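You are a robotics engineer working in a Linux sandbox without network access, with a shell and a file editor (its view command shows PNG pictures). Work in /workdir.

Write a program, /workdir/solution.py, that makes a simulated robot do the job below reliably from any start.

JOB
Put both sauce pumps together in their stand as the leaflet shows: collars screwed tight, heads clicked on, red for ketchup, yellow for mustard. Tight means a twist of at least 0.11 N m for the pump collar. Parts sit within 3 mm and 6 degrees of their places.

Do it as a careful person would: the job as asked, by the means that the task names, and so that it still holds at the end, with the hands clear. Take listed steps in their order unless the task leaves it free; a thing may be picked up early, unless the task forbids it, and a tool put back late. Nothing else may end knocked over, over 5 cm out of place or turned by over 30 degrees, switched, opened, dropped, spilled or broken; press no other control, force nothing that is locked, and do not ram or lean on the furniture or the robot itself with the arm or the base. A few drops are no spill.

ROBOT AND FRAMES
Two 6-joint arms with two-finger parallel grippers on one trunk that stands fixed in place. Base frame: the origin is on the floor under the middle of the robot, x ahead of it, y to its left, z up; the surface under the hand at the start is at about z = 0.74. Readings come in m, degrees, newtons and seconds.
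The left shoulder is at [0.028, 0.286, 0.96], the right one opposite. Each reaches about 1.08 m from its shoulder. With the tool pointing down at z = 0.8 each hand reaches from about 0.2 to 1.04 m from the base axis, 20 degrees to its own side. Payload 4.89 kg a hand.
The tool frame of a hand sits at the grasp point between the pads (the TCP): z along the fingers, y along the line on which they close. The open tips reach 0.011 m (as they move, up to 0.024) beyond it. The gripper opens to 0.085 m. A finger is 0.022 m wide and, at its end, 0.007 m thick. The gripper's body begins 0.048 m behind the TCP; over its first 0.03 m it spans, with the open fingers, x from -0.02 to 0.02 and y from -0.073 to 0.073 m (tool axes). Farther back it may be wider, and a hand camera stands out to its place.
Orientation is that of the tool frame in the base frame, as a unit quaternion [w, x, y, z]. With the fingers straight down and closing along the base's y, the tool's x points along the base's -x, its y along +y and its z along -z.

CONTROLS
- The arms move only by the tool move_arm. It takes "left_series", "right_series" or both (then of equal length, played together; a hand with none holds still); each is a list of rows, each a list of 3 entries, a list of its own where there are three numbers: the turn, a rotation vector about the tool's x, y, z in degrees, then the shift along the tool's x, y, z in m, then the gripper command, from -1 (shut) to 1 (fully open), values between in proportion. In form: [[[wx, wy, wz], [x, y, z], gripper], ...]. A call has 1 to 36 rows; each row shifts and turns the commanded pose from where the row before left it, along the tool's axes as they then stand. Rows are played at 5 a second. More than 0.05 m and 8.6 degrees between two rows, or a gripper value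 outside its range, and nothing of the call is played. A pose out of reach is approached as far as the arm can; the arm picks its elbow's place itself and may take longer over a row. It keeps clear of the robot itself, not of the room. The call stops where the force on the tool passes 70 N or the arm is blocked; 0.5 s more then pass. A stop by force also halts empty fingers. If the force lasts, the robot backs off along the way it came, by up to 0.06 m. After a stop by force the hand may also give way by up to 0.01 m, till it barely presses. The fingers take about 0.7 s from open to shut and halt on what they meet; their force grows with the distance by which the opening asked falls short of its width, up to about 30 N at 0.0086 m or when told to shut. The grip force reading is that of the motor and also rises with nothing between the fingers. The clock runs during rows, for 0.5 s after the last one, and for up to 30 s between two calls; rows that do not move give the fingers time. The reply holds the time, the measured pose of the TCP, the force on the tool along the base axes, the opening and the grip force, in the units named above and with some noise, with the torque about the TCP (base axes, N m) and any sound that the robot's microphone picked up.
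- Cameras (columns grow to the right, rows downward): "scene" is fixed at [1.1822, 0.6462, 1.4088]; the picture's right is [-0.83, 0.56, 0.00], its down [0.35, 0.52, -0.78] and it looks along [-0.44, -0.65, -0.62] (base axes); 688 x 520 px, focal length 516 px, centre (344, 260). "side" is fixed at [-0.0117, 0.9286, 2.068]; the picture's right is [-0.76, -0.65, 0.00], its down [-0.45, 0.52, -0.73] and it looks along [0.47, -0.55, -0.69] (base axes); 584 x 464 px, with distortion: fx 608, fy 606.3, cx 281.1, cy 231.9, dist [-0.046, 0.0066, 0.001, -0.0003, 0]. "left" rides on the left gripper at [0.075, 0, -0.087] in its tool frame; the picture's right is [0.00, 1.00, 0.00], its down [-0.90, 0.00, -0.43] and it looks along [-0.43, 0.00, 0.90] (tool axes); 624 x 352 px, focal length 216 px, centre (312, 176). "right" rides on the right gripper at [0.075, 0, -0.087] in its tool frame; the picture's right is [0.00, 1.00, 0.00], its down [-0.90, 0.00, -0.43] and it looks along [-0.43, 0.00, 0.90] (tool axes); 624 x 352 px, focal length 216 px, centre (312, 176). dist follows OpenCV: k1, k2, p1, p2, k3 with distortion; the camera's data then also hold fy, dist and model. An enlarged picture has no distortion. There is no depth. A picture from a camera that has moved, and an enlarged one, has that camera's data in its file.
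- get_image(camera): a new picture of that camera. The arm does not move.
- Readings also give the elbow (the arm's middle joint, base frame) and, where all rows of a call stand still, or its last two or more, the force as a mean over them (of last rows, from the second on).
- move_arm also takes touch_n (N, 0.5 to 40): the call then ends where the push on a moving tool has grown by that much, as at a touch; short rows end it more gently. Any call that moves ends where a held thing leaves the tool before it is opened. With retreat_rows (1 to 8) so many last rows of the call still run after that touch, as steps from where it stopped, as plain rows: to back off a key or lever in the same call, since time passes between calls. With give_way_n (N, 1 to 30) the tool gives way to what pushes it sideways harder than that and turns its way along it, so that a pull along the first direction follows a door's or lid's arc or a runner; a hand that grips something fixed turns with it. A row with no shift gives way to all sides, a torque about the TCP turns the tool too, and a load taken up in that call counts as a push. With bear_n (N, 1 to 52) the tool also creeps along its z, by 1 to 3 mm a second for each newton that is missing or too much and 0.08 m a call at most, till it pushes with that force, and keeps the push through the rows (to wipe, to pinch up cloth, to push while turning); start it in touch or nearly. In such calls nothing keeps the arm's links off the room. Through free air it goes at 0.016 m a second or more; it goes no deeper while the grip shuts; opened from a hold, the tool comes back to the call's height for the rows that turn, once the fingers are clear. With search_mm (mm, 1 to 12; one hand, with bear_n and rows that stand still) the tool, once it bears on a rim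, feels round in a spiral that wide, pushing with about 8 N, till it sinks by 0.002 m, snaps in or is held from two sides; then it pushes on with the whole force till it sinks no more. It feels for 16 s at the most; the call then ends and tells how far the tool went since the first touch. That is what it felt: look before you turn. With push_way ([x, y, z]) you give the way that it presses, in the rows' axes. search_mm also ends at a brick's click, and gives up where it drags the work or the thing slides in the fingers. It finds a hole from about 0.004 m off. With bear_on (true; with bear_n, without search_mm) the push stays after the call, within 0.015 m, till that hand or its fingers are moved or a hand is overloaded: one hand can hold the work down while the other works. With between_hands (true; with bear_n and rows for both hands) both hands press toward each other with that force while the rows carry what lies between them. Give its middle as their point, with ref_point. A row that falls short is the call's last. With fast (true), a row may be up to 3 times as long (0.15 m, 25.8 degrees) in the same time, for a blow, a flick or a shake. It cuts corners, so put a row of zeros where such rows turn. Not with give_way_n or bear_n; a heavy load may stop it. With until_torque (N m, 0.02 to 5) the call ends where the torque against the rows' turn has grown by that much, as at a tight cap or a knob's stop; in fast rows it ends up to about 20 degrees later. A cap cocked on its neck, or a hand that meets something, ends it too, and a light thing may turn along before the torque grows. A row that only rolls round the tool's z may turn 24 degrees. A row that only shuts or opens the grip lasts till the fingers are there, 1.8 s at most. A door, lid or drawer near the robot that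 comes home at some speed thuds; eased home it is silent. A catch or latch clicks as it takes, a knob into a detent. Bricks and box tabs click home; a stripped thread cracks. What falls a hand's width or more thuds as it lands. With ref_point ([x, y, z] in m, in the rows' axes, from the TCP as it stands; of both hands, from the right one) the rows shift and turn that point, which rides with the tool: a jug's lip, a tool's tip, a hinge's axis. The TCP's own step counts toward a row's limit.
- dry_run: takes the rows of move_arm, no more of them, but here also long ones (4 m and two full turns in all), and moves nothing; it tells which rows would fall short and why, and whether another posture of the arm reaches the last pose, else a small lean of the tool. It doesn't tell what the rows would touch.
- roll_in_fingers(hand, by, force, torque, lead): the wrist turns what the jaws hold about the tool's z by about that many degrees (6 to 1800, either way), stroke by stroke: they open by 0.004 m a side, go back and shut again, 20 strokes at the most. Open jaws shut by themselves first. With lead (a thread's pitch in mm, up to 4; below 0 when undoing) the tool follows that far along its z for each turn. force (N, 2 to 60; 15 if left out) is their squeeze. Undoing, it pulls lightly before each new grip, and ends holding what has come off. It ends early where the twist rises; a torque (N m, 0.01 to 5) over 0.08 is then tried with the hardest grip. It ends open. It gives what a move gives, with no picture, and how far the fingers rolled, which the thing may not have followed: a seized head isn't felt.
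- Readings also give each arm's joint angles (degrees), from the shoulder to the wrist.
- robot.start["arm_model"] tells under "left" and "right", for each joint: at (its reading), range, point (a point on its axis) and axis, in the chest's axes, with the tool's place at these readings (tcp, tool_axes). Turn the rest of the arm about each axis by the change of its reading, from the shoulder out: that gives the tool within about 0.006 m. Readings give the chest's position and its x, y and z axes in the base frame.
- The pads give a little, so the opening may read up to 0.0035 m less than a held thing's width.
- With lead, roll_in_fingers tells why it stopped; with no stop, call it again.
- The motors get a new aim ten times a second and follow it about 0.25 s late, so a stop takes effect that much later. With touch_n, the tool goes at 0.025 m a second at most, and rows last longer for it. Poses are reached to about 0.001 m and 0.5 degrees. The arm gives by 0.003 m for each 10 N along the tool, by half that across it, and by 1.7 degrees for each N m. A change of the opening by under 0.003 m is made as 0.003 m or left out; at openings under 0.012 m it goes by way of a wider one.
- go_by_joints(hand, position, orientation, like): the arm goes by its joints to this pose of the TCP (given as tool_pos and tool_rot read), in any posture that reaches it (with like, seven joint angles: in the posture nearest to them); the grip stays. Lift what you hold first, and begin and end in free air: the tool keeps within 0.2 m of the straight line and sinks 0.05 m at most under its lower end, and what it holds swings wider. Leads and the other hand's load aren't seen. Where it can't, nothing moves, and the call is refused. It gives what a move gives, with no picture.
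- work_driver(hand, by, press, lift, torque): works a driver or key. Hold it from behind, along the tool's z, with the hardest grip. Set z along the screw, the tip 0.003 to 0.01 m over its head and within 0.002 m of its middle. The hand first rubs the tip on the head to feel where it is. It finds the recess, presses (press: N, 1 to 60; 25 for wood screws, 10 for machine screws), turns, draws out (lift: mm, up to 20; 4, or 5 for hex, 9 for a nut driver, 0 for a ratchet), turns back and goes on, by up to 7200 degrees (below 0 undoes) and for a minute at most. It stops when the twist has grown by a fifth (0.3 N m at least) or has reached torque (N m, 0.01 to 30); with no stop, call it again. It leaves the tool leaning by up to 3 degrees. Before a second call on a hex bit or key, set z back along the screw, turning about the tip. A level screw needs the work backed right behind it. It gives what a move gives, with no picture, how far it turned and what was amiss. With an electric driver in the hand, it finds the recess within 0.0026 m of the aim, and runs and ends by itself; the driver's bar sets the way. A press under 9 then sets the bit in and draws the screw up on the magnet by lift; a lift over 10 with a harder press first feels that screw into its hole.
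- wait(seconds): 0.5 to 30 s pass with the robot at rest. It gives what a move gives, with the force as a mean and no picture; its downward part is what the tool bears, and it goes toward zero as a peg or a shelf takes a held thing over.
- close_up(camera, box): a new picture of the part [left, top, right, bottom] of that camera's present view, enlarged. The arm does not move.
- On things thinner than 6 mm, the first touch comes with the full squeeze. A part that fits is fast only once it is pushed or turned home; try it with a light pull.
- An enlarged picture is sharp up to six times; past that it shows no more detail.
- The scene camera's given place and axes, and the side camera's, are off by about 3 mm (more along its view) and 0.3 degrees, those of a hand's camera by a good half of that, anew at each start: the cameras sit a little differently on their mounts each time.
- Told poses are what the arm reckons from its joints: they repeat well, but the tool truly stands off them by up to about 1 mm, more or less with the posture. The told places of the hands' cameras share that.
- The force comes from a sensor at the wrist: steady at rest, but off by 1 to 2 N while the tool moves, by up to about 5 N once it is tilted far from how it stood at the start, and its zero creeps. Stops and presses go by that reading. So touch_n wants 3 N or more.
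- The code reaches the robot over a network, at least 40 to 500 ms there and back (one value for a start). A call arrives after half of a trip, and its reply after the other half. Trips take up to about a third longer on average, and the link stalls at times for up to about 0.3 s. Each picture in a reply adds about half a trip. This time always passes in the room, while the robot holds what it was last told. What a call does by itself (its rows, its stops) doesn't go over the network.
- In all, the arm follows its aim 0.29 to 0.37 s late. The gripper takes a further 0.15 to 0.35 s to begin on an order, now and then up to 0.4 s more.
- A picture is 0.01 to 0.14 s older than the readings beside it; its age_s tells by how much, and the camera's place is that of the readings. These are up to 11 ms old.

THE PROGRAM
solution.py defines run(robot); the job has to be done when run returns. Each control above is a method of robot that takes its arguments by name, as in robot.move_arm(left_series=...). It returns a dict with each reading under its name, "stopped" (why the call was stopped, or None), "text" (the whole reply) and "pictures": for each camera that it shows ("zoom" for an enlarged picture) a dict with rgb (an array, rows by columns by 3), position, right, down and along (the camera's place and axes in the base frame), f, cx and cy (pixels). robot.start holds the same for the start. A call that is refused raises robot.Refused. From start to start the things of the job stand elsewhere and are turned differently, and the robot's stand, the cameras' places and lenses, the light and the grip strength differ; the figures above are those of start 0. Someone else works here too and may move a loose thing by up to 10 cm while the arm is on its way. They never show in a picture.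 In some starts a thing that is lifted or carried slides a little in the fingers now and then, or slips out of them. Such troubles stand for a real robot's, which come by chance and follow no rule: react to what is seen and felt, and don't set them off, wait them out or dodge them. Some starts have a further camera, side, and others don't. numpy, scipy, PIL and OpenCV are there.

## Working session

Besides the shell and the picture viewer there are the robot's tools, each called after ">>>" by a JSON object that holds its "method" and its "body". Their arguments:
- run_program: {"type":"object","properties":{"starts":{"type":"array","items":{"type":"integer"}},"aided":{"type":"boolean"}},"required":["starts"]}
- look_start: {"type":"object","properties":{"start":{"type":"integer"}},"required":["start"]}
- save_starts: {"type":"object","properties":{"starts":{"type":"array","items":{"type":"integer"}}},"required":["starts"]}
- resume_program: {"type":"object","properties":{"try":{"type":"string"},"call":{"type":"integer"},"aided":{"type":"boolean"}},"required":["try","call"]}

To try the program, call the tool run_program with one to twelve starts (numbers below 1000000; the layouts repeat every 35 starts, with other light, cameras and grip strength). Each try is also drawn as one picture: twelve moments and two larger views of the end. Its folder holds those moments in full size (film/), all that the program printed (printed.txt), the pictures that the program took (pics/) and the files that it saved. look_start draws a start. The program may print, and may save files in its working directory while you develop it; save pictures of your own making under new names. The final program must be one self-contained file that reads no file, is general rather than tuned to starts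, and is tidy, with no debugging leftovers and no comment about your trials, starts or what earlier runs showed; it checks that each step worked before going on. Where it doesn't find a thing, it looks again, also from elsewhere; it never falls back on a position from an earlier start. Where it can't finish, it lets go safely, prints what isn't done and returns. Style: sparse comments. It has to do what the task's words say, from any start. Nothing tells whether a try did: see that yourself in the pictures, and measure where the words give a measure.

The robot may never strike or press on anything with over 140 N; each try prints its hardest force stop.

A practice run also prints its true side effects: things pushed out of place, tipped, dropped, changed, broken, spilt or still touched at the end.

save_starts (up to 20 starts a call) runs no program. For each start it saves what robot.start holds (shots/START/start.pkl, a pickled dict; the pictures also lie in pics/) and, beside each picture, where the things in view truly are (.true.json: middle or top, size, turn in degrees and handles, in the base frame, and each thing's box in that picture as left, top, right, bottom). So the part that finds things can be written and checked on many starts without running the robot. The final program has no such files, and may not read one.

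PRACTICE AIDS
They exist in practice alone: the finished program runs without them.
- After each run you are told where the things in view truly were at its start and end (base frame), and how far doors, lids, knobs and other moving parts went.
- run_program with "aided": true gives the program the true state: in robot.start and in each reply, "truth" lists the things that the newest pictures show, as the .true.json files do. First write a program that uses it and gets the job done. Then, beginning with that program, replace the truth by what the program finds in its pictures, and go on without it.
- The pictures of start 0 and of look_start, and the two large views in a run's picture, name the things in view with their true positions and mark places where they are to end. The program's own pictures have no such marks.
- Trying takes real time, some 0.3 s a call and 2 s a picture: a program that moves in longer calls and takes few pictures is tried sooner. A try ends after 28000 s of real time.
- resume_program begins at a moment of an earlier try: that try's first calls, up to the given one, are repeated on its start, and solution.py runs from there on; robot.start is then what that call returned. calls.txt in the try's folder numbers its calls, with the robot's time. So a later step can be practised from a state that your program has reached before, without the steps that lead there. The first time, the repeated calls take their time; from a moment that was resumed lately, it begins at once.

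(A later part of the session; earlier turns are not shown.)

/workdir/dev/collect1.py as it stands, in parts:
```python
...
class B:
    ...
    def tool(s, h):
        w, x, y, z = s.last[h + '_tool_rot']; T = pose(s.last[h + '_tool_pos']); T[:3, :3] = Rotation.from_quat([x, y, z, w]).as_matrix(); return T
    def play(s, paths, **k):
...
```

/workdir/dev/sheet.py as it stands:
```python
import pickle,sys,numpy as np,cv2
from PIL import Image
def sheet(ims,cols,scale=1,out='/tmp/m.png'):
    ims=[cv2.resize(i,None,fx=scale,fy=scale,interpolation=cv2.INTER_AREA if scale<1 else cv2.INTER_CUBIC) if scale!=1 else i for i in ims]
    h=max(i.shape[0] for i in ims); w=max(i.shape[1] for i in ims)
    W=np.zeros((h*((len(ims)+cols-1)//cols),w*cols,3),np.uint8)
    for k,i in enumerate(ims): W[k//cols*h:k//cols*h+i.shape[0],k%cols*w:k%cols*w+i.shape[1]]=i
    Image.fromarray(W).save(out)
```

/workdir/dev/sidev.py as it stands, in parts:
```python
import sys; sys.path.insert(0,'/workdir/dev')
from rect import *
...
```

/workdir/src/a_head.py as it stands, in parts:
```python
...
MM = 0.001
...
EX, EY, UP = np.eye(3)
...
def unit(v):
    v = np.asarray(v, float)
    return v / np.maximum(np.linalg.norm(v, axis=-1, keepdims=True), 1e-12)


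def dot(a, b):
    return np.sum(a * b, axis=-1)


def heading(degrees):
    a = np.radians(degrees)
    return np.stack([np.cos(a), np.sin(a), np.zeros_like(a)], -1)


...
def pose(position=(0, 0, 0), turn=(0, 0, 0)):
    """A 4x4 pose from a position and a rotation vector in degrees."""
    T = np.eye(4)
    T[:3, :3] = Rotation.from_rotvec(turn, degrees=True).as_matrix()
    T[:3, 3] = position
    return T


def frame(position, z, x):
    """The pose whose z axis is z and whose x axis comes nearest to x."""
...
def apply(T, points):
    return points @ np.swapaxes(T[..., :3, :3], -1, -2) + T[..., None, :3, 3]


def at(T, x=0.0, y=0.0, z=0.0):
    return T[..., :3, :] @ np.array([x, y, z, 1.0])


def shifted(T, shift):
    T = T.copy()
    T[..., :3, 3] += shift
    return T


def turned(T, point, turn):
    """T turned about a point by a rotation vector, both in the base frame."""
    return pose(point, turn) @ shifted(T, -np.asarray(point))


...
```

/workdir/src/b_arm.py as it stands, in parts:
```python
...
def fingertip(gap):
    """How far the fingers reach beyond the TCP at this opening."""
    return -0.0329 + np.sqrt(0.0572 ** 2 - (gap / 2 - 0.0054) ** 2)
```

>>> {"method": "run_program", "body": {"starts": [2,3,4,5,7,9,12,15,19,25,28,34], "aided": true}}

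```text
start 2: the program ran to its end; ended at 46 s after 53 calls; force stops 0; side effects: none; picture: runs/014_start2/film.png
truly, at the start (base frame, m): sauce pump stand middle [0.741, 0.009, 0.765], turned -98.0 degrees; sauce jar middle [0.874, 0.393, 0.79], turned -67.0 degrees; steel jar cover middle [0.88, 0.225, 0.759], turned -90.0 degrees; pump barrel middle [0.762, 0.328, 0.801], turned -105.0 degrees; valve ball middle [0.676, 0.173, 0.756], turned -146.0 degrees; pump spring middle [0.919, 0.298, 0.773], turned 158.0 degrees; pump plunger middle [0.767, 0.177, 0.787], turned -16.0 degrees; sauce jar middle [0.885, -0.416, 0.79], turned 161.0 degrees; steel jar cover middle [0.88, -0.225, 0.759], turned -90.0 degrees; pump barrel middle [0.699, -0.17, 0.801], turned 152.0 degrees; valve ball middle [0.846, -0.174, 0.756], turned 123.0 degrees; pump spring middle [0.751, -0.245, 0.773], turned 104.0 degrees; pump plunger middle [0.74, -0.292, 0.787], turned -54.0 degrees; pump collar middle [0.722, 0.254, 0.756], turned 8.0 degrees; red pump head middle [0.681, 0.374, 0.759], turned -43.0 degrees; pump collar middle [0.648, -0.244, 0.754], turned -21.0 degrees
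truly, at the end (base frame, m): sauce pump stand middle [0.741, 0.009, 0.765], turned -98.0 degrees; sauce jar middle [0.874, 0.393, 0.79], turned -67.0 degrees; steel jar cover middle [0.88, 0.225, 0.759], turned -90.0 degrees; pump barrel middle [0.762, 0.328, 0.801], turned -105.0 degrees; valve ball middle [0.676, 0.173, 0.756], turned -146.0 degrees; pump spring middle [0.919, 0.298, 0.773], turned 158.0 degrees; pump plunger middle [0.767, 0.177, 0.787], turned -16.0 degrees; sauce jar middle [0.885, -0.416, 0.79], turned 161.0 degrees; steel jar cover middle [0.88, -0.225, 0.759], turned -90.0 degrees; pump barrel middle [0.699, -0.17, 0.801], turned 152.0 degrees; valve ball middle [0.846, -0.174, 0.756], turned 123.0 degrees; pump spring middle [0.751, -0.245, 0.773], turned 104.0 degrees; pump plunger middle [0.74, -0.292, 0.787], turned -54.0 degrees; pump collar middle [0.722, 0.254, 0.756], turned 8.0 degrees; red pump head middle [0.681, 0.374, 0.759], turned -43.0 degrees; pump collar middle [0.648, -0.244, 0.754], turned -21.0 degrees

start 3: the program ran to its end; ended at 66 s after 53 calls; force stops 0; side effects: none; picture: runs/014_start3/film.png
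truly, at the start (base frame, m): sauce pump stand middle [0.811, 0.009, 0.765], turned -88.0 degrees; sauce jar middle [0.959, 0.417, 0.789], turned 152.0 degrees; steel jar cover middle [0.93, 0.225, 0.759], turned -90.0 degrees; pump barrel middle [0.825, 0.36, 0.801], turned -90.0 degrees; valve ball middle [0.853, 0.237, 0.756], turned -38.0 degrees; pump spring middle [0.715, 0.138, 0.75], turned 0.0 degrees; pump plunger middle [0.859, 0.304, 0.787], turned 40.0 degrees; sauce jar middle [0.998, -0.391, 0.789], turned 127.0 degrees; steel jar cover middle [0.93, -0.225, 0.759], turned -90.0 degrees; pump barrel middle [0.647, -0.234, 0.758], turned 111.0 degrees; valve ball middle [0.76, -0.154, 0.748], turned 2.0 degrees; pump spring middle [0.884, -0.394, 0.773], turned 22.0 degrees; pump plunger middle [0.646, -0.272, 0.748], turned -82.0 degrees; pump collar middle [0.738, 0.269, 0.756], turned 26.0 degrees; red pump head middle [0.74, 0.425, 0.754], turned -153.0 degrees; pump collar middle [0.75, -0.28, 0.756], turned -90.0 degrees
truly, at the end (base frame, m): sauce pump stand middle [0.811, 0.009, 0.765], turned -88.0 degrees; sauce jar middle [0.959, 0.417, 0.789], turned 152.0 degrees; steel jar cover middle [0.93, 0.225, 0.759], turned -90.0 degrees; pump barrel middle [0.825, 0.36, 0.801], turned -90.0 degrees; valve ball middle [0.853, 0.237, 0.756], turned -38.0 degrees; pump spring middle [0.715, 0.138, 0.75], turned 0.0 degrees; pump plunger middle [0.859, 0.304, 0.787], turned 40.0 degrees; sauce jar middle [0.998, -0.391, 0.789], turned 127.0 degrees; steel jar cover middle [0.93, -0.225, 0.759], turned -90.0 degrees; pump barrel middle [0.647, -0.234, 0.758], turned 111.0 degrees; valve ball middle [0.76, -0.154, 0.748], turned 2.0 degrees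; pump spring middle [0.884, -0.394, 0.773], turned 22.0 degrees; pump plunger middle [0.646, -0.272, 0.748], turned -82.0 degrees; pump collar middle [0.738, 0.269, 0.756], turned 26.0 degrees; red pump head middle [0.74, 0.425, 0.754], turned -153.0 degrees; pump collar middle [0.75, -0.28, 0.756], turned -90.0 degrees

start 4: the program ran to its end; ended at 49 s after 53 calls; force stops 0; side effects: none; picture: runs/014_start4/film.png
truly, at the start (base frame, m): sauce pump stand middle [0.765, -0.005, 0.765], turned -91.0 degrees; sauce jar middle [0.989, 0.417, 0.789], turned -104.0 degrees; steel jar cover middle [0.93, 0.225, 0.759], turned -90.0 degrees; pump barrel middle [0.787, 0.46, 0.758], turned 180.0 degrees; valve ball middle [0.767, 0.181, 0.756], turned 56.0 degrees; pump spring middle [0.854, 0.2, 0.773], turned 99.0 degrees; pump plunger middle [0.904, 0.347, 0.787], turned 21.0 degrees; sauce jar middle [1.002, -0.404, 0.788], turned -86.0 degrees; steel jar cover middle [0.93, -0.225, 0.759], turned -90.0 degrees; pump barrel middle [0.824, -0.167, 0.801], turned -176.0 degrees; valve ball middle [0.822, -0.252, 0.756], turned 133.0 degrees; pump spring middle [0.884, -0.418, 0.765], turned 170.0 degrees; pump plunger middle [0.81, -0.462, 0.748], turned 6.0 degrees; pump collar middle [0.692, 0.254, 0.753], turned 102.0 degrees; red pump head middle [0.758, 0.317, 0.759], turned 0.0 degrees; pump collar middle [0.737, -0.274, 0.756], turned 42.0 degrees
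truly, at the end (base frame, m): sauce pump stand middle [0.765, -0.005, 0.765], turned -91.0 degrees; sauce jar middle [0.989, 0.417, 0.789], turned -104.0 degrees; steel jar cover middle [0.93, 0.225, 0.759], turned -90.0 degrees; pump barrel middle [0.787, 0.46, 0.758], turned 180.0 degrees; valve ball middle [0.767, 0.181, 0.756], turned 56.0 degrees; pump spring middle [0.854, 0.2, 0.773], turned 99.0 degrees; pump plunger middle [0.904, 0.347, 0.787], turned 21.0 degrees; sauce jar middle [1.002, -0.404, 0.788], turned -86.0 degrees; steel jar cover middle [0.93, -0.225, 0.759], turned -90.0 degrees; pump barrel middle [0.824, -0.167, 0.801], turned -176.0 degrees; valve ball middle [0.822, -0.252, 0.756], turned 133.0 degrees; pump spring middle [0.884, -0.418, 0.765], turned 170.0 degrees; pump plunger middle [0.81, -0.462, 0.748], turned 6.0 degrees; pump collar middle [0.692, 0.254, 0.753], turned 102.0 degrees; red pump head middle [0.758, 0.317, 0.759], turned 0.0 degrees; pump collar middle [0.737, -0.274, 0.756], turned 42.0 degrees

start 5: the program ran to its end; ended at 58 s after 53 calls; force stops 0; side effects: none; picture: runs/014_start5/film.png
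truly, at the start (base frame, m): sauce pump stand middle [0.704, 0.012, 0.765], turned -93.0 degrees; sauce jar middle [0.913, 0.399, 0.79], turned 145.0 degrees; steel jar cover middle [0.88, 0.225, 0.759], turned -90.0 degrees; pump barrel middle [0.776, 0.316, 0.801], turned -136.0 degrees; valve ball middle [0.699, 0.186, 0.756], turned -157.0 degrees; pump spring middle [0.695, 0.279, 0.773], turned -117.0 degrees; pump plunger middle [0.644, 0.182, 0.779], turned 157.0 degrees; sauce jar middle [0.88, -0.34, 0.79], turned -90.0 degrees; steel jar cover middle [0.857, -0.22, 0.759], turned 24.0 degrees; pump barrel middle [0.715, -0.334, 0.801], turned 17.0 degrees; valve ball middle [0.758, -0.153, 0.748], turned -167.0 degrees; pump spring middle [0.716, -0.282, 0.773], turned -4.0 degrees; pump plunger middle [0.586, -0.195, 0.748], turned -78.0 degrees; pump collar middle [0.786, 0.398, 0.756], turned -170.0 degrees; red pump head middle [0.665, 0.406, 0.753], turned 8.0 degrees; pump collar middle [0.713, -0.158, 0.755], turned 176.0 degrees
truly, at the end (base frame, m): sauce pump stand middle [0.704, 0.012, 0.765], turned -93.0 degrees; sauce jar middle [0.913, 0.399, 0.79], turned 145.0 degrees; steel jar cover middle [0.88, 0.225, 0.759], turned -90.0 degrees; pump barrel middle [0.776, 0.316, 0.801], turned -136.0 degrees; valve ball middle [0.699, 0.186, 0.756], turned -157.0 degrees; pump spring middle [0.695, 0.279, 0.773], turned -117.0 degrees; pump plunger middle [0.644, 0.182, 0.779], turned 157.0 degrees; sauce jar middle [0.88, -0.34, 0.79], turned -90.0 degrees; steel jar cover middle [0.857, -0.22, 0.759], turned 24.0 degrees; pump barrel middle [0.715, -0.334, 0.801], turned 17.0 degrees; valve ball middle [0.758, -0.153, 0.748], turned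 -167.0 degrees; pump spring middle [0.716, -0.282, 0.773], turned -4.0 degrees; pump plunger middle [0.586, -0.195, 0.748], turned -78.0 degrees; pump collar middle [0.786, 0.398, 0.756], turned -170.0 degrees; red pump head middle [0.665, 0.406, 0.753], turned 8.0 degrees; pump collar middle [0.713, -0.158, 0.755], turned 176.0 degrees

start 7: the program ran to its end; ended at 63 s after 53 calls; force stops 0; side effects: none; picture: runs/014_start7/film.png
truly, at the start (base frame, m): sauce pump stand middle [0.78, 0.05, 0.765], turned -90.0 degrees; sauce jar middle [0.947, 0.425, 0.789], turned 22.0 degrees; steel jar cover middle [0.88, 0.275, 0.759], turned -90.0 degrees; pump barrel middle [0.811, 0.378, 0.801], turned -77.0 degrees; valve ball middle [0.685, 0.465, 0.748], turned -11.0 degrees; pump spring middle [0.844, 0.435, 0.773], turned -67.0 degrees; pump plunger middle [0.717, 0.301, 0.787], turned -38.0 degrees; sauce jar middle [0.951, -0.304, 0.788], turned 29.0 degrees; steel jar cover middle [0.88, -0.175, 0.759], turned -90.0 degrees; pump barrel middle [0.671, -0.41, 0.758], turned -84.0 degrees; valve ball middle [0.812, -0.13, 0.756], turned 95.0 degrees; pump spring middle [0.733, -0.227, 0.773], turned 124.0 degrees; pump plunger middle [0.758, -0.101, 0.779], turned 164.0 degrees; pump collar middle [0.753, 0.208, 0.755], turned 101.0 degrees; red pump head middle [0.775, 0.46, 0.759], turned -70.0 degrees; pump collar middle [0.699, -0.159, 0.756], turned -177.0 degrees
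truly, at the end (base frame, m): sauce pump stand middle [0.78, 0.05, 0.765], turned -90.0 degrees; sauce jar middle [0.947, 0.425, 0.789], turned 22.0 degrees; steel jar cover middle [0.88, 0.275, 0.759], turned -90.0 degrees; pump barrel middle [0.811, 0.378, 0.801], turned -77.0 degrees; valve ball middle [0.685, 0.465, 0.748], turned -11.0 degrees; pump spring middle [0.844, 0.435, 0.773], turned -67.0 degrees; pump plunger middle [0.717, 0.301, 0.787], turned -38.0 degrees; sauce jar middle [0.951, -0.304, 0.788], turned 29.0 degrees; steel jar cover middle [0.88, -0.175, 0.759], turned -90.0 degrees; pump barrel middle [0.671, -0.41, 0.758], turned -84.0 degrees; valve ball middle [0.812, -0.13, 0.756], turned 95.0 degrees; pump spring middle [0.733, -0.227, 0.773], turned 124.0 degrees; pump plunger middle [0.758, -0.101, 0.779], turned 164.0 degrees; pump collar middle [0.753, 0.208, 0.755], turned 101.0 degrees; red pump head middle [0.775, 0.46, 0.759], turned -70.0 degrees; pump collar middle [0.699, -0.159, 0.756], turned -177.0 degrees

start 9: the program ran to its end; ended at 50 s after 53 calls; force stops 0; side effects: none; picture: runs/014_start9/film.png
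truly, at the start (base frame, m): sauce pump stand middle [0.66, 0.003, 0.765], turned -64.0 degrees; sauce jar middle [0.888, 0.353, 0.79], turned 12.0 degrees; steel jar cover middle [0.88, 0.225, 0.759], turned -90.0 degrees; pump barrel middle [0.776, 0.404, 0.801], turned 21.0 degrees; valve ball middle [0.724, 0.275, 0.756], turned -140.0 degrees; pump spring middle [0.671, 0.22, 0.773], turned 139.0 degrees; pump plunger middle [0.74, 0.219, 0.787], turned -160.0 degrees; sauce jar middle [0.946, -0.385, 0.789], turned 31.0 degrees; steel jar cover middle [0.88, -0.225, 0.759], turned -90.0 degrees; pump barrel middle [0.663, -0.369, 0.801], turned 61.0 degrees; valve ball middle [0.784, -0.244, 0.756], turned -79.0 degrees; pump spring middle [0.905, -0.15, 0.765], turned -149.0 degrees; pump plunger middle [0.737, -0.221, 0.787], turned -88.0 degrees; pump collar middle [0.649, 0.283, 0.755], turned -104.0 degrees; red pump head middle [0.659, 0.392, 0.759], turned -119.0 degrees; pump collar middle [0.7, -0.28, 0.756], turned -90.0 degrees
truly, at the end (base frame, m): sauce pump stand middle [0.66, 0.003, 0.765], turned -64.0 degrees; sauce jar middle [0.888, 0.353, 0.79], turned 12.0 degrees; steel jar cover middle [0.88, 0.225, 0.759], turned -90.0 degrees; pump barrel middle [0.776, 0.404, 0.801], turned 21.0 degrees; valve ball middle [0.724, 0.275, 0.756], turned -140.0 degrees; pump spring middle [0.671, 0.22, 0.773], turned 139.0 degrees; pump plunger middle [0.74, 0.219, 0.787], turned -160.0 degrees; sauce jar middle [0.946, -0.385, 0.789], turned 31.0 degrees; steel jar cover middle [0.88, -0.225, 0.759], turned -90.0 degrees; pump barrel middle [0.663, -0.369, 0.801], turned 61.0 degrees; valve ball middle [0.784, -0.244, 0.756], turned -79.0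 degrees; pump spring middle [0.905, -0.15, 0.765], turned -149.0 degrees; pump plunger middle [0.737, -0.221, 0.787], turned -88.0 degrees; pump collar middle [0.649, 0.283, 0.755], turned -104.0 degrees; red pump head middle [0.659, 0.392, 0.759], turned -119.0 degrees; pump collar middle [0.7, -0.28, 0.756], turned -90.0 degrees

start 12: the program ran to its end; ended at 59 s after 46 calls; force stops 0; side effects: none; picture: runs/014_start12/film.png
truly, at the start (base frame, m): sauce pump stand middle [0.83, 0.1, 0.765], turned -90.0 degrees; sauce jar middle [0.915, 0.487, 0.79], turned -22.0 degrees; steel jar cover middle [0.93, 0.325, 0.759], turned -90.0 degrees; pump barrel middle [0.731, 0.344, 0.801], turned 178.0 degrees; valve ball middle [0.694, 0.406, 0.748], turned 76.0 degrees; pump spring middle [0.725, 0.538, 0.75], turned -175.0 degrees; pump plunger middle [0.714, 0.28, 0.787], turned 12.0 degrees; sauce jar middle [0.877, -0.297, 0.79], turned -74.0 degrees; steel jar cover middle [0.916, -0.098, 0.759], turned 32.0 degrees; pump barrel middle [0.777, -0.298, 0.801], turned -168.0 degrees; valve ball middle [0.796, -0.201, 0.756], turned 172.0 degrees; pump spring middle [0.714, -0.079, 0.773], turned 176.0 degrees; pump plunger middle [0.752, -0.17, 0.787], turned -26.0 degrees; pump collar middle [0.775, 0.273, 0.756], turned 143.0 degrees; red pump head middle [0.743, 0.455, 0.759], turned -90.0 degrees; pump collar middle [0.706, -0.263, 0.756], turned 115.0 degrees
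truly, at the end (base frame, m): sauce pump stand middle [0.83, 0.1, 0.765], turned -90.0 degrees; sauce jar middle [0.915, 0.487, 0.79], turned -22.0 degrees; steel jar cover middle [0.93, 0.325, 0.759], turned -90.0 degrees; pump barrel middle [0.731, 0.344, 0.801], turned 178.0 degrees; valve ball middle [0.694, 0.406, 0.748], turned 76.0 degrees; pump spring middle [0.725, 0.538, 0.75], turned -175.0 degrees; pump plunger middle [0.714, 0.28, 0.787], turned 12.0 degrees; sauce jar middle [0.877, -0.297, 0.79], turned -74.0 degrees; steel jar cover middle [0.916, -0.098, 0.759], turned 32.0 degrees; pump barrel middle [0.777, -0.298, 0.801], turned -168.0 degrees; valve ball middle [0.796, -0.201, 0.756], turned 172.0 degrees; pump spring middle [0.714, -0.079, 0.773], turned 176.0 degrees; pump plunger middle [0.752, -0.17, 0.787], turned -26.0 degrees; pump collar middle [0.775, 0.273, 0.756], turned 143.0 degrees; red pump head middle [0.743, 0.455, 0.759], turned -90.0 degrees; pump collar middle [0.706, -0.263, 0.756], turned 115.0 degrees

start 15: the program ran to its end; ended at 58 s after 53 calls; force stops 0; side effects: none; picture: runs/014_start15/film.png
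truly, at the start (base frame, m): sauce pump stand middle [0.775, 0.091, 0.765], turned -89.0 degrees; sauce jar middle [0.901, 0.467, 0.79], turned 5.0 degrees; steel jar cover middle [0.88, 0.325, 0.759], turned -90.0 degrees; pump barrel middle [0.714, 0.384, 0.801], turned 160.0 degrees; valve ball middle [0.806, 0.503, 0.756], turned -36.0 degrees; pump spring middle [0.626, 0.354, 0.75], turned -101.0 degrees; pump plunger middle [0.699, 0.205, 0.748], turned 5.0 degrees; sauce jar middle [0.9, -0.322, 0.789], turned -98.0 degrees; steel jar cover middle [0.911, -0.179, 0.759], turned -103.0 degrees; pump barrel middle [0.822, -0.358, 0.758], turned -151.0 degrees; valve ball middle [0.796, -0.075, 0.756], turned 109.0 degrees; pump spring middle [0.901, -0.086, 0.773], turned -70.0 degrees; pump plunger middle [0.674, -0.154, 0.787], turned -14.0 degrees; pump collar middle [0.768, 0.281, 0.756], turned 12.0 degrees; red pump head middle [0.662, 0.47, 0.759], turned 16.0 degrees; pump collar middle [0.656, -0.083, 0.756], turned -113.0 degrees
truly, at the end (base frame, m): sauce pump stand middle [0.775, 0.091, 0.765], turned -89.0 degrees; sauce jar middle [0.901, 0.467, 0.79], turned 5.0 degrees; steel jar cover middle [0.88, 0.325, 0.759], turned -90.0 degrees; pump barrel middle [0.714, 0.384, 0.801], turned 160.0 degrees; valve ball middle [0.806, 0.503, 0.756], turned -36.0 degrees; pump spring middle [0.626, 0.354, 0.75], turned -101.0 degrees; pump plunger middle [0.699, 0.205, 0.748], turned 5.0 degrees; sauce jar middle [0.9, -0.322, 0.789], turned -98.0 degrees; steel jar cover middle [0.911, -0.179, 0.759], turned -103.0 degrees; pump barrel middle [0.822, -0.358, 0.758], turned -151.0 degrees; valve ball middle [0.796, -0.075, 0.756], turned 109.0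 degrees; pump spring middle [0.901, -0.086, 0.773], turned -70.0 degrees; pump plunger middle [0.674, -0.154, 0.787], turned -14.0 degrees; pump collar middle [0.768, 0.281, 0.756], turned 12.0 degrees; red pump head middle [0.662, 0.47, 0.759], turned 16.0 degrees; pump collar middle [0.656, -0.083, 0.756], turned -113.0 degrees

start 19: the program ran to its end; ended at 50 s after 53 calls; force stops 0; side effects: none; picture: runs/014_start19/film.png
truly, at the start (base frame, m): sauce pump stand middle [0.752, 0.016, 0.765], turned -84.0 degrees; sauce jar middle [0.891, 0.418, 0.789], turned 38.0 degrees; steel jar cover middle [0.88, 0.225, 0.759], turned -90.0 degrees; pump barrel middle [0.75, 0.46, 0.758], turned -118.0 degrees; valve ball middle [0.807, 0.216, 0.756], turned 32.0 degrees; pump spring middle [0.87, 0.312, 0.773], turned 106.0 degrees; pump plunger middle [0.772, 0.321, 0.787], turned 105.0 degrees; sauce jar middle [0.896, -0.358, 0.79], turned 178.0 degrees; steel jar cover middle [0.88, -0.225, 0.759], turned -90.0 degrees; pump barrel middle [0.566, -0.145, 0.758], turned 40.0 degrees; valve ball middle [0.753, -0.316, 0.756], turned -50.0 degrees; pump spring middle [0.729, -0.209, 0.773], turned -177.0 degrees; pump plunger middle [0.707, -0.42, 0.779], turned -147.0 degrees; pump collar middle [0.727, 0.27, 0.756], turned -15.0 degrees; red pump head middle [0.695, 0.343, 0.759], turned 89.0 degrees; pump collar middle [0.644, -0.229, 0.754], turned 172.0 degrees
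truly, at the end (base frame, m): sauce pump stand middle [0.752, 0.016, 0.765], turned -84.0 degrees; sauce jar middle [0.891, 0.418, 0.789], turned 38.0 degrees; steel jar cover middle [0.88, 0.225, 0.759], turned -90.0 degrees; pump barrel middle [0.75, 0.46, 0.758], turned -118.0 degrees; valve ball middle [0.807, 0.216, 0.756], turned 32.0 degrees; pump spring middle [0.87, 0.312, 0.773], turned 106.0 degrees; pump plunger middle [0.772, 0.321, 0.787], turned 105.0 degrees; sauce jar middle [0.896, -0.358, 0.79], turned 178.0 degrees; steel jar cover middle [0.88, -0.225, 0.759], turned -90.0 degrees; pump barrel middle [0.566, -0.145, 0.758], turned 40.0 degrees; valve ball middle [0.753, -0.316, 0.756], turned -50.0 degrees; pump spring middle [0.729, -0.209, 0.773], turned -177.0 degrees; pump plunger middle [0.707, -0.42, 0.779], turned -147.0 degrees; pump collar middle [0.727, 0.27, 0.756], turned -15.0 degrees; red pump head middle [0.695, 0.343, 0.759], turned 89.0 degrees; pump collar middle [0.644, -0.229, 0.754], turned 172.0 degrees

start 25: the program ran to its end; ended at 54 s after 53 calls; force stops 0; side effects: none; picture: runs/014_start25/film.png
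truly, at the start (base frame, m): sauce pump stand middle [0.774, -0.016, 0.765], turned -89.0 degrees; sauce jar middle [0.915, 0.424, 0.788], turned 152.0 degrees; steel jar cover middle [0.848, 0.229, 0.759], turned -174.0 degrees; pump barrel middle [0.775, 0.36, 0.801], turned -90.0 degrees; valve ball middle [0.666, 0.333, 0.756], turned -160.0 degrees; pump spring middle [0.681, 0.434, 0.75], turned 179.0 degrees; pump plunger middle [0.714, 0.112, 0.752], turned -1.0 degrees; sauce jar middle [0.949, -0.379, 0.789], turned -36.0 degrees; steel jar cover middle [0.88, -0.225, 0.759], turned -90.0 degrees; pump barrel middle [0.653, -0.09, 0.758], turned -71.0 degrees; valve ball middle [0.673, -0.399, 0.756], turned -121.0 degrees; pump spring middle [0.804, -0.231, 0.773], turned -60.0 degrees; pump plunger middle [0.805, -0.304, 0.787], turned 26.0 degrees; pump collar middle [0.681, 0.247, 0.756], turned -132.0 degrees; red pump head middle [0.736, 0.431, 0.754], turned -176.0 degrees; pump collar middle [0.82, -0.42, 0.753], turned -78.0 degrees
truly, at the end (base frame, m): sauce pump stand middle [0.774, -0.016, 0.765], turned -89.0 degrees; sauce jar middle [0.915, 0.424, 0.788], turned 152.0 degrees; steel jar cover middle [0.848, 0.229, 0.759], turned -174.0 degrees; pump barrel middle [0.775, 0.36, 0.801], turned -90.0 degrees; valve ball middle [0.666, 0.333, 0.756], turned -160.0 degrees; pump spring middle [0.681, 0.434, 0.75], turned 179.0 degrees; pump plunger middle [0.714, 0.112, 0.752], turned -1.0 degrees; sauce jar middle [0.949, -0.379, 0.789], turned -36.0 degrees; steel jar cover middle [0.88, -0.225, 0.759], turned -90.0 degrees; pump barrel middle [0.653, -0.09, 0.758], turned -71.0 degrees; valve ball middle [0.673, -0.399, 0.756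], turned -121.0 degrees; pump spring middle [0.804, -0.231, 0.773], turned -60.0 degrees; pump plunger middle [0.805, -0.304, 0.787], turned 26.0 degrees; pump collar middle [0.681, 0.247, 0.756], turned -132.0 degrees; red pump head middle [0.736, 0.431, 0.754], turned -176.0 degrees; pump collar middle [0.82, -0.42, 0.753], turned -78.0 degrees

start 28: the program ran to its end; ended at 51 s after 53 calls; force stops 0; side effects: none; picture: runs/014_start28/film.png
truly, at the start (base frame, m): sauce pump stand middle [0.734, 0.085, 0.765], turned -93.0 degrees; sauce jar middle [0.892, 0.493, 0.79], turned 50.0 degrees; steel jar cover middle [0.88, 0.325, 0.759], turned -90.0 degrees; pump barrel middle [0.692, 0.57, 0.758], turned -11.0 degrees; valve ball middle [0.747, 0.363, 0.756], turned 16.0 degrees; pump spring middle [0.622, 0.312, 0.75], turned 80.0 degrees; pump plunger middle [0.802, 0.371, 0.787], turned -112.0 degrees; sauce jar middle [0.949, -0.261, 0.789], turned -11.0 degrees; steel jar cover middle [0.883, -0.094, 0.759], turned 80.0 degrees; pump barrel middle [0.706, -0.083, 0.801], turned 11.0 degrees; valve ball middle [0.647, -0.137, 0.748], turned 50.0 degrees; pump spring middle [0.729, -0.317, 0.765], turned -102.0 degrees; pump plunger middle [0.855, -0.234, 0.787], turned 53.0 degrees; pump collar middle [0.671, 0.389, 0.756], turned -93.0 degrees; red pump head middle [0.697, 0.302, 0.759], turned 168.0 degrees; pump collar middle [0.716, -0.192, 0.756], turned -106.0 degrees
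truly, at the end (base frame, m): sauce pump stand middle [0.734, 0.085, 0.765], turned -93.0 degrees; sauce jar middle [0.892, 0.493, 0.79], turned 50.0 degrees; steel jar cover middle [0.88, 0.325, 0.759], turned -90.0 degrees; pump barrel middle [0.692, 0.57, 0.758], turned -11.0 degrees; valve ball middle [0.747, 0.363, 0.756], turned 16.0 degrees; pump spring middle [0.622, 0.312, 0.75], turned 80.0 degrees; pump plunger middle [0.802, 0.371, 0.787], turned -112.0 degrees; sauce jar middle [0.949, -0.261, 0.789], turned -11.0 degrees; steel jar cover middle [0.883, -0.094, 0.759], turned 80.0 degrees; pump barrel middle [0.706, -0.083, 0.801], turned 11.0 degrees; valve ball middle [0.647, -0.137, 0.748], turned 50.0 degrees; pump spring middle [0.729, -0.317, 0.765], turned -102.0 degrees; pump plunger middle [0.855, -0.234, 0.787], turned 53.0 degrees; pump collar middle [0.671, 0.389, 0.756], turned -93.0 degrees; red pump head middle [0.697, 0.302, 0.759], turned 168.0 degrees; pump collar middle [0.716, -0.192, 0.756], turned -106.0 degrees

start 34: the program ran to its end; ended at 68 s after 53 calls; force stops 0; side effects: none; picture: runs/014_start34/film.png
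truly, at the start (base frame, m): sauce pump stand middle [0.734, -0.119, 0.765], turned -90.0 degrees; sauce jar middle [0.695, 0.289, 0.79], turned 89.0 degrees; steel jar cover middle [0.88, 0.125, 0.759], turned -90.0 degrees; pump barrel middle [0.869, 0.354, 0.758], turned 50.0 degrees; valve ball middle [0.775, 0.055, 0.748], turned -70.0 degrees; pump spring middle [0.864, 0.218, 0.773], turned -23.0 degrees; pump plunger middle [0.801, 0.195, 0.787], turned 118.0 degrees; sauce jar middle [0.839, -0.485, 0.79], turned 103.0 degrees; steel jar cover middle [0.868, -0.315, 0.759], turned -11.0 degrees; pump barrel middle [0.657, -0.506, 0.801], turned -23.0 degrees; valve ball middle [0.671, -0.427, 0.756], turned -105.0 degrees; pump spring middle [0.625, -0.367, 0.75], turned -73.0 degrees; pump plunger middle [0.758, -0.498, 0.787], turned -81.0 degrees; pump collar middle [0.884, 0.297, 0.756], turned -34.0 degrees; red pump head middle [0.712, 0.104, 0.76], turned -125.0 degrees; pump collar middle [0.735, -0.419, 0.756], turned -127.0 degrees
truly, at the end (base frame, m): sauce pump stand middle [0.734, -0.119, 0.765], turned -90.0 degrees; sauce jar middle [0.695, 0.289, 0.79], turned 89.0 degrees; steel jar cover middle [0.88, 0.125, 0.759], turned -90.0 degrees; pump barrel middle [0.869, 0.354, 0.758], turned 50.0 degrees; valve ball middle [0.775, 0.055, 0.748], turned -70.0 degrees; pump spring middle [0.864, 0.218, 0.773], turned -23.0 degrees; pump plunger middle [0.801, 0.195, 0.787], turned 118.0 degrees; sauce jar middle [0.839, -0.485, 0.79], turned 103.0 degrees; steel jar cover middle [0.868, -0.315, 0.759], turned -11.0 degrees; pump barrel middle [0.657, -0.506, 0.801], turned -23.0 degrees; valve ball middle [0.671, -0.427, 0.756], turned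 -105.0 degrees; pump spring middle [0.625, -0.367, 0.75], turned -73.0 degrees; pump plunger middle [0.758, -0.498, 0.787], turned -81.0 degrees; pump collar middle [0.884, 0.297, 0.756], turned -34.0 degrees; red pump head middle [0.712, 0.104, 0.76], turned -125.0 degrees; pump collar middle [0.735, -0.419, 0.756], turned -127.0 degrees
```

```bash
cd /workdir/src && cat > c_shapes.py <<'EOF'
# ---------------------------------------------------------------- shapes (given in mm)

class Tube:
    def __init__(self, inner, outer, z0, z1, T=np.eye(4)):
        self.inner, self.outer, self.half = inner * MM, outer * MM, (z1 - z0) * MM / 2
        self.T = T @ pose((0, 0, (z0 + z1) * MM / 2))
        self.reach = np.hypot(self.outer, self.half)

    def distance(self, p):
        r = np.hypot(p[..., 0], p[..., 1])
        a = np.maximum(r - self.outer, self.inner - r) if self.inner else r - self.outer
        b = np.abs(p[..., 2]) - self.half
        return np.hypot(np.maximum(a, 0), np.maximum(b, 0)) + np.minimum(np.maximum(a, b), 0)

    def blocks(self, p, way, slack):
        ends = (np.array([[-1], [1]]) * (self.half - slack) - p[:, 2]) / (way[:, 2] + 1e-12)
        t0, t1 = np.maximum(ends.min(0), 0), np.minimum(ends.max(0), 1)
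        nearest = -dot(p[:, :2], way[:, :2]) / (dot(way[:, :2], way[:, :2]) + 1e-12)
        t = np.stack([t0, t1, np.clip(nearest, t0, t1)])
        r = np.hypot(p[:, 0] + t * way[:, 0], p[:, 1] + t * way[:, 1])
        hollow = self.inner + slack if self.inner else 0
        return (t0 < t1) & (r.min(0) < self.outer - slack) & (r.max(0) > hollow)


class Box:
    def __init__(self, x, y, z, T=np.eye(4)):
        low, high = np.sort(np.array([x, y, z]) * MM).T
        self.half = (high - low) / 2
        self.T = T @ pose((low + high) / 2)
        self.reach = np.linalg.norm(self.half)

    def distance(self, p):
        q = np.abs(p) - self.half
        return np.linalg.norm(np.maximum(q, 0), axis=-1) + np.minimum(q.max(-1), 0)

    def blocks(self, p, way, slack):
        ends = (np.array([-1, 1])[:, None, None] * (self.half - slack) - p) / (way + 1e-12)
        return np.maximum(ends.min(0).max(1), 0) < np.minimum(ends.max(0).min(1), 1)

    def skin(self, step):
        """Points on the faces."""
        axes = [np.linspace(-h, h, int(np.ceil(2 * h / step)) + 1) for h in self.half]
        p = np.stack(np.meshgrid(*axes), -1).reshape(-1, 3)
        return apply(self.T, p[self.distance(p) > -1e-9])


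# An edge sample is a row: point, tangent, radius, weight. With a radius it stands for the outline of a
# round body about that point, which depends on where the camera is.

def edges(points, tangents, radius=0.0, weight=1.0):
    out = np.zeros((len(points), 8))
    out[:, :3], out[:, 3:6], out[:, 6], out[:, 7] = points * MM, unit(tangents), radius * MM, weight
    return out


def outline(points, tangents, radius, weight=1.0):
    return np.vstack([edges(points, tangents, radius * side, weight) for side in (1, -1)])


def circle(r, z, weight=1.0, x=0.0, y=0.0):
    n = int(np.clip(2.5 * r, 20, 64))
    a = np.arange(n) * 360 / n
    return edges(r * heading(a) + (x, y, z), heading(a + 90), 0, weight * r * 2.5 / n)


def stroke(a, b, radius=0.0, weight=1.0, step=2.5):
    a, b = np.array(a, float), np.array(b, float)
    n = max(2, int(np.linalg.norm(b - a) / step))
    points = a + (b - a) * (np.arange(n)[:, None] + 0.5) / n
    if np.any(radius):
        return outline(points, b - a, np.linspace(*np.broadcast_to(radius, 2), n), weight)
    return edges(points, b - a, 0, weight)


def wall(radius, z0, z1, weight=1.0):
    return stroke((0, 0, z0), (0, 0, z1), radius, weight)


def polygon(corners, weight=1.0, step=2.5):
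    return np.vstack([stroke(a, b, 0, weight, step) for a, b in zip(corners, np.roll(corners, 1, 0))])


def rectangle(x, y, z, weight=1.0, step=8.0):
    return polygon(np.array([(x, y, z), (-x, y, z), (-x, -y, z), (x, -y, z)]), weight, step)


def hexagon(z):
    return 22.5 * heading(30 + 60 * np.arange(6)) + (0, 0, z)


def coil():
    turns = np.linspace(0, 7.5, 150)
    points = 9.2 * heading(360 * turns) + np.outer(0.8 + turns * 48.4 / 7.5, UP)
    return outline(points, np.gradient(points, axis=0), 0.8, 0.5)


def sphere(r):
    k = np.arange(24)
    z = (k + 0.5) / 24
    return outline(np.tile((0.0, 0.0, r), (24, 1)), np.sqrt(1 - z * z)[:, None] * heading(137.5 * k) + np.outer(z, UP), r)


class Shape:
    def __init__(self, solids, lines, height, marks=()):
        self.solids, self.edges, self.height = solids, np.vstack(lines), height * MM
        self.marks = np.array(marks, float).reshape(-1, 3) * MM


def around(r, z, n=8):
    return list(r * heading(np.arange(n) * 360 / n) + (0, 0, z))


SPOUT = frame((0, 0, 14.5 * MM), EX, UP)
WELLS = {'red': -58, 'yellow': 58}
SHAPES = {
    'jar': Shape([Tube(40.5, 44, 0, 85), Tube(0, 44, 0, 3)],
                 [circle(44, 85), circle(40.5, 85), circle(44, 1, 0.5), circle(40.5, 3, 0.3), wall(44, 2, 84, 0.7)], 85),
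    'cover': Shape([Tube(14.8, 40, 0, 6), Tube(14.8, 46, 6, 10), Tube(14.8, 21.5, 10, 22)],
                   [circle(46, 10), circle(46, 6, 0.5), circle(21.5, 22), circle(21.5, 10, 0.7), circle(16.3, 22),
                    wall(21.5, 11, 21, 0.5)], 22),
    'barrel': Shape([Tube(0, 14.3, 0, 85), Tube(11, 20.5, 85, 94), Tube(11, 14.3, 94, 106)],
                    [circle(14, 106), circle(12.25, 106), circle(14.3, 1, 0.7), wall(14.3, 2, 84, 0.8),
                     wall(14.5, 95, 105, 0.5), polygon(hexagon(94)), polygon(hexagon(85), 0.7),
                     *(stroke(a, b, 0, 0.7) for a, b in zip(hexagon(85), hexagon(94)))], 106),
    'ball': Shape([Tube(0, 7, 2, 14)], [sphere(8)], 16),
    'spring': Shape([Tube(8.4, 10, 0, 50)], [coil()], 50),
    'plunger': Shape([Tube(0, 10.5, 0, 14), Tube(0, 5, 14, 78)],
                     [circle(10.5, 14), circle(10.5, 0.5), wall(10.5, 1, 13), wall(5, 15, 77), circle(5, 78, 1.5)], 78,
                     around(10.5, 7) + around(8, 14)),
    'collar': Shape([Tube(5.7, 19.5, 0, 17)], [circle(19.6, 17), circle(19.6, 0), wall(19.8, 1, 16), circle(7.2, 17)], 17,
                    around(13, 17) + around(19.5, 8)),
    'head': Shape([Tube(0, 15, 0, 14), Tube(0, 16.6, 14, 22), Tube(0, 4.25, 15, 44, SPOUT)],
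                  [circle(16.9, 22), circle(15, 0), wall(15, 1, 10), wall((15, 16.9), 10, 21),
                   stroke((17, 0, 14.5), (34, 0, 14.5), 4.25, 1.5), stroke((35, 0, 14), (43, 0, 8.5), 4.25, 1.5)], 22,
                  around(10, 22) + around(15, 6) + [(22, 0, 18.7), (27, 0, 18.7), (32, 0, 18.7)]),
    'stand': Shape([Box((-122, 122), (-64, 64), (0, 2)), *(Tube(45.5, 49, 0, 50, pose((x * MM, 0, 0))) for x in WELLS.values())],
                   [rectangle(122, 64, 2, 1.5), *(circle(r, 50, 1, x) for x in WELLS.values() for r in (45.5, 49))], 50),
}


def gripper_boxes(gap):
    tip, half = fingertip(gap) / MM, gap / MM / 2
    boxes = []
    for s in (1, -1):
        boxes += [Box((-11, 11), (s * half, s * (half + 7.5)), (tip - 38, tip - 2)),
                  Box((-9, 9), (s * half, s * (half + 7.5)), (tip - 2, tip)),
                  Box((-7, 7), (s * (half + 7.5), s * (half + 13)), (tip - 40, tip - 6)),
                  Box((-14, 14), (s * half, s * (half + 32)), (tip - 56, tip - 38))]
    wide = max(half + 33, 66)
    return boxes + [Box((-20, 20), (-wide, wide), (-100, tip - 56)), Box((-38, 38), (-38, 38), (-145, -98)),
                    Box((-56, -20), (-18, 18), (-127, -82)), Box((20, 101), (-22, 22), (-125, -84))]


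class Thing:
    def __init__(self, kind, T, colour=None, shape=None):
        self.kind, self.T, self.colour = kind, T, colour
        self.shape = shape or SHAPES[kind]
        self.score = 0.0

    @property
    def axis(self):
        return self.T[:3, 2]

    @property
    def middle(self):
        return at(self.T, z=self.shape.height / 2)

    def solids(self):
        return [(self.T @ s.T, s) for s in self.shape.solids]


EOF
cat > d_see.py <<'EOF'
# ---------------------------------------------------------------- seeing

class View:
    """A picture with its camera and its gradient tensor."""

    def __init__(self, picture, offset=np.zeros(3), hand=()):
        self.rgb = np.asarray(picture['rgb'], np.float32)
        self.eye = np.array(picture['position']) + offset
        self.axes = np.array([picture['right'], picture['down'], picture['along']], float)
        self.f, self.centre = picture['f'], np.array([picture['cx'], picture['cy']]) - 0.5
        self.size = np.array(self.rgb.shape[1::-1])
        self.hand = list(hand)
        smooth = cv2.GaussianBlur(self.rgb, (0, 0), 0.8)
        gx, gy = (cv2.Scharr(smooth, -1, dx, 1 - dx) / 32 for dx in (1, 0))
        self.tensor = np.dstack([(gx * gx).mean(2), (gx * gy).mean(2), (gy * gy).mean(2)])
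        self.noise = 1.5 + 2.5 * np.sqrt(np.percentile(self.tensor[..., 0] + self.tensor[..., 2], 40))

    def project(self, points):
        local = (points - self.eye) @ self.axes.T
        depth = np.maximum(local[..., 2], 1e-6)
        return self.centre + self.f * local[..., :2] / depth[..., None], depth

    def shows(self, uv, margin=2):
        return np.all((uv > margin) & (uv < self.size - 1 - margin), -1)

    def hidden(self, points, solids, slack):
        out = np.zeros(len(points), bool)
        if len(points):
            middle = points.mean(0)
            spread, way = np.linalg.norm(points - middle, axis=1).max(), self.eye - middle
            for T, solid in solids:
                off = T[:3, 3] - middle
                if np.linalg.norm(off - way * np.clip(off @ way / (way @ way), 0, 1)) < spread + solid.reach:
                    out |= solid.blocks((points - T[:3, 3]) @ T[:3, :3], (self.eye - points) @ T[:3, :3], slack)
        return out


def sample(image, uv):
    uv = np.asarray(uv, np.float32)
    return cv2.remap(image, uv[..., 0], uv[..., 1], cv2.INTER_LINEAR, borderMode=cv2.BORDER_REPLICATE)


def contour(thing, view, others=(), stride=1):
    """The visible edge samples of a thing: points, pixels, picture normals, pixels per metre and weights."""
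    rows = thing.shape.edges[::stride]
    points, tangents, radius = apply(thing.T, rows[:, :3]), rows[:, 3:6] @ thing.T[:3, :3].T, rows[:, 6:7]
    ray = view.eye - points
    square = ray - tangents * dot(ray, tangents)[:, None]
    lean = np.abs(radius) / np.maximum(np.linalg.norm(square, axis=1, keepdims=True), 1e-9)
    points = points + radius * np.sqrt(np.maximum(1 - lean ** 2, 0)) * unit(np.cross(tangents, ray))
    points = points + np.abs(radius) * np.minimum(lean, 1) * unit(square)
    uv, depth = view.project(points)
    facing = np.linalg.norm(np.cross(tangents, unit(ray)), axis=1)
    keep = view.shows(uv) & (lean[:, 0] < 0.9) & (facing > 0.15)
    if thing.kind not in ('spring', 'ball'):
        keep[keep] = ~view.hidden(points[keep], thing.solids(), 0.0007)
    keep[keep] = ~view.hidden(points[keep], others, 0.0003)
    keep[keep] = ~view.hidden(points[keep], view.hand, -0.0008)
    points, uv, depth = points[keep], uv[keep], depth[keep]
    across = np.cross(points - view.eye, tangents[keep])
    across /= np.linalg.norm(across @ view.axes[:2].T, axis=1, keepdims=True) + 1e-12
    return points, uv, across @ view.axes[:2].T, across * (view.f / depth)[:, None], rows[keep, 7] * facing[keep]


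class Evidence:
    """The picture edges near a thing's outline in some views, as a function of a small move of the thing."""
    PEAKS = 5

    def __init__(self, thing, views, others, span, stride=1):
        self.middle = thing.middle
        parts = [self.gather(thing, view, others, span, stride) for view in views]
        parts = [p for p in parts if p] or [(np.zeros((1, 6)), *np.zeros((2, 1, self.PEAKS)), np.zeros(1))]
        self.slope, self.where, self.strength, self.weight = (np.concatenate(p).astype(np.float32) for p in zip(*parts))
        self.seen = self.weight.sum() * stride / thing.shape.edges[:, 7].sum()

    def gather(self, thing, view, others, span, stride):
        if not view.shows(view.project(self.middle)[0], -0.1 * view.f / np.linalg.norm(self.middle - view.eye)):
            return None
        points, uv, normal, gain, weight = contour(thing, view, others, stride)
        if len(points) < 3:
            return None
        n = int(span * np.linalg.norm(gain, axis=1).mean()) + 4
        steps = np.arange(-n, n + 1)
        t = sample(view.tensor, uv[:, None] + steps[:, None] * normal[:, None])
        nx, ny = normal.T[..., None]
        energy = np.maximum(t[..., 0] * nx * nx + 2 * t[..., 1] * nx * ny + t[..., 2] * ny * ny, 0)
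        aligned = (energy / (t[..., 0] + t[..., 2] + 1e-6)) ** 4
        size = np.sqrt(energy)
        a, b, c = size[:, :-2], size[:, 1:-1], size[:, 2:]
        nearby = cv2.dilate(size.astype(np.float32), np.ones((1, 7)))
        strength = (aligned * energy / (energy + view.noise ** 2 + 0.1 * nearby ** 2))[:, 1:-1] * ((b >= a) & (b > c))
        where = steps[1:-1] + np.clip(0.5 * (a - c) / (a - 2 * b + c - 1e-9), -0.5, 0.5)
        best = np.argsort(-strength, 1)[:, :self.PEAKS]
        slope = np.hstack([gain, np.cross(points - self.middle, gain) * np.pi / 180])
        return slope, np.take_along_axis(where, best, 1), np.take_along_axis(strength, best, 1), weight

    def tolerance(self, blur):
        return np.hypot(0.7, blur * np.linalg.norm(self.slope[:, :3], axis=1))[:, None]

    def scores(self, moves, blur):
        off = (self.where - (moves.astype(np.float32) @ self.slope.T)[..., None]) / self.tolerance(blur)
        return (self.strength * np.exp(-0.5 * off * off)).max(-1) @ self.weight / (self.weight.sum() + 1e-9)

    def climb(self, move, blur, centre, spread):
        """One reweighted least squares step, with a normal prior on the move."""
        tolerance = self.tolerance(blur)
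        pull = self.strength * np.exp(-0.5 * ((self.where - (self.slope @ move)[:, None]) / tolerance) ** 2)
        mass = (pull ** 2).sum(1) + 1e-9
        aim = (pull ** 2 * self.where).sum(1) / mass
        weight = 0.1 * self.weight * pull.max(1) / tolerance[:, 0] ** 2
        A = self.slope @ spread
        step = np.linalg.solve(A.T @ (A * weight[:, None]) + np.eye(A.shape[1]), A.T @ (weight * (aim - self.slope @ centre)))
        return centre + spread @ step


def freedom(shift, turn, axes=np.eye(3)):
    """How far a pose may be off, as a matrix: metres along and degrees about some axes."""
    out = np.zeros((6, 6))
    out[:3, :3], out[3:, 3:] = axes * np.asarray(shift), axes * np.asarray(turn)
    return out


def fit(thing, views, spread, others=(), tries=200, stride=1, rounds=3):
    """Moves the thing to where its edges agree best with the pictures, and scores it there."""
    rng = np.random.default_rng(0)
    size = np.linalg.norm(thing.shape.edges[:, :3] - (0, 0, thing.shape.height / 2), axis=1).mean()
    span = np.linalg.norm(spread[:3], axis=1).max() + 0.5 * size * np.radians(np.linalg.norm(spread[3:], axis=1).max())
    centre = np.zeros(6)
    for k in range(rounds):
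        seen = Evidence(thing, views, others, 2 * span, stride)
        blur = max(0.25 * span, 0.0001)
        starts = [np.zeros(6)]
        if tries and k == 0:
            moves = rng.normal(size=(tries, 6)) * rng.uniform(0.3, 1.2, (tries, 1)) @ spread.T
            starts += list(moves[np.argsort(-seen.scores(moves, blur))[:4]])
        for i, move in enumerate(starts):
            for b in np.geomspace(blur, 0.0001, 7):
                move = seen.climb(move, b, centre, spread)
            starts[i] = move
        move = starts[np.argmax(seen.scores(np.array(starts), 0.0002))]
        thing.T = shifted(turned(thing.T, seen.middle, move[3:]), move[:3])
        centre, span = centre - move, min(span, 0.002)
    thing.score, thing.seen = float(seen.scores(move[None], 0.0003)[0]), seen.seen
    return thing


EOF
cat > /workdir/dev/off.py <<'EOF'
import pickle,glob,sys,time,os
sys.path.insert(0,'/workdir/dev'); sys.path.insert(0,'/workdir')
from sheet import sheet
for _f in sorted(glob.glob('/workdir/src/[a-y]_*.py')): exec(compile(open(_f).read(),_f,'exec'))
np.set_printoptions(precision=2,suppress=True,linewidth=170)
NAMES={'sauce jar':'jar','steel jar cover':'cover','pump barrel':'barrel','valve ball':'ball','pump spring':'spring','pump plunger':'plunger','pump collar':'collar','red pump head':'head','yellow pump head':'head','sauce pump stand':'stand'}
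def load(s):
    return pickle.load(open(glob.glob(f'/workdir/runs/01[34]_start{s}/pics.pkl')[0],'rb'))
STARTS=[0,2,3,4,5,7,8,9,12,15,19,25,28,30,34]
def tool_of(state,h):
    w,x,y,z=state[h+'_tool_rot']; T=pose(state[h+'_tool_pos']); T[:3,:3]=Rotation.from_quat([x,y,z,w]).as_matrix(); return T
def truths(P):
    out=[]
    for p in P:
        for t in p.get('truth') or []:
            if not any(o['name']==t['name'] and np.linalg.norm(np.subtract(o['centre'],t['centre']))<0.004 for o in out): out.append(t)
    return out
def overlay(view,things,scale=1,others=(),crop=None,col=(255,0,255)):
    im=view.rgb.astype(np.uint8); o=np.zeros(2)
    if crop is not None:
        uv,d=view.project(crop[0]); r=int(crop[1]*view.f/d)
        o=np.round(uv-r); 
        im=cv2.warpAffine(im,np.array([[1,0,-o[0]],[0,1,-o[1]]],float),(2*r,2*r)); scale=crop[2]/(2*r)
    im=cv2.resize(im,None,fx=scale,fy=scale,interpolation=cv2.INTER_CUBIC)
    for t in things:
        for u,v in (contour(t,view,others)[1]-o+0.5)*scale-0.5: cv2.circle(im,(int(round(u)),int(round(v))),0 if scale<1.5 else 1,col,-1)
    return im
EOF
cd /workdir; python3 - <<'EOF'
exec(open('/workdir/dev/off.py').read())
P=load(5)
sheet([p['rgb'] for p in P if p['hand']=='left' and p['tag'] not in('survey',)][:9],3)
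for s in STARTS[:6]:
    print(s,[round(float(View(p).noise),1) for p in load(s)][:24])
EOF
```

```text
0 [4.4, 3.1, 4.1, 3.0, 4.1, 3.1, 4.2, 3.0, 4.1, 3.1, 4.2, 3.0, 4.1, 3.1, 4.0, 3.1, 4.0, 3.1]
2 [3.5, 3.6, 3.5, 3.3, 3.6, 3.4, 3.6, 3.3, 3.5, 3.5, 3.5, 3.7, 3.5, 3.6, 3.5, 3.6, 3.4, 3.5, 3.3, 3.1, 2.9, 3.3, 3.0, 3.1]
3 [2.9, 3.2, 3.2, 3.1, 3.1, 3.1, 3.2, 2.9, 3.1, 3.3, 3.4, 3.2, 3.1, 3.2, 3.2, 3.1, 3.0, 3.2, 2.7, 2.5, 2.4, 2.9, 2.6, 2.7]
4 [2.8, 3.4, 3.0, 3.4, 3.0, 3.4, 3.0, 3.2, 2.9, 3.5, 3.2, 3.4, 3.0, 3.4, 3.0, 3.4, 2.8, 3.4, 2.4, 2.3, 2.2, 3.2, 2.9, 3.1]
5 [3.1, 3.6, 3.1, 3.5, 3.4, 3.7, 3.1, 3.7, 3.2, 3.8, 3.3, 3.8, 3.2, 3.8, 3.1, 3.9, 3.0, 3.6, 2.8, 2.6, 2.4, 3.3, 3.2, 3.2]
7 [2.8, 3.0, 3.1, 2.8, 3.0, 2.8, 2.9, 2.7, 3.0, 2.8, 3.0, 2.9, 3.0, 3.0, 2.9, 3.0, 2.9, 2.9, 2.5, 2.3, 2.2, 2.6, 2.4, 2.4]
```

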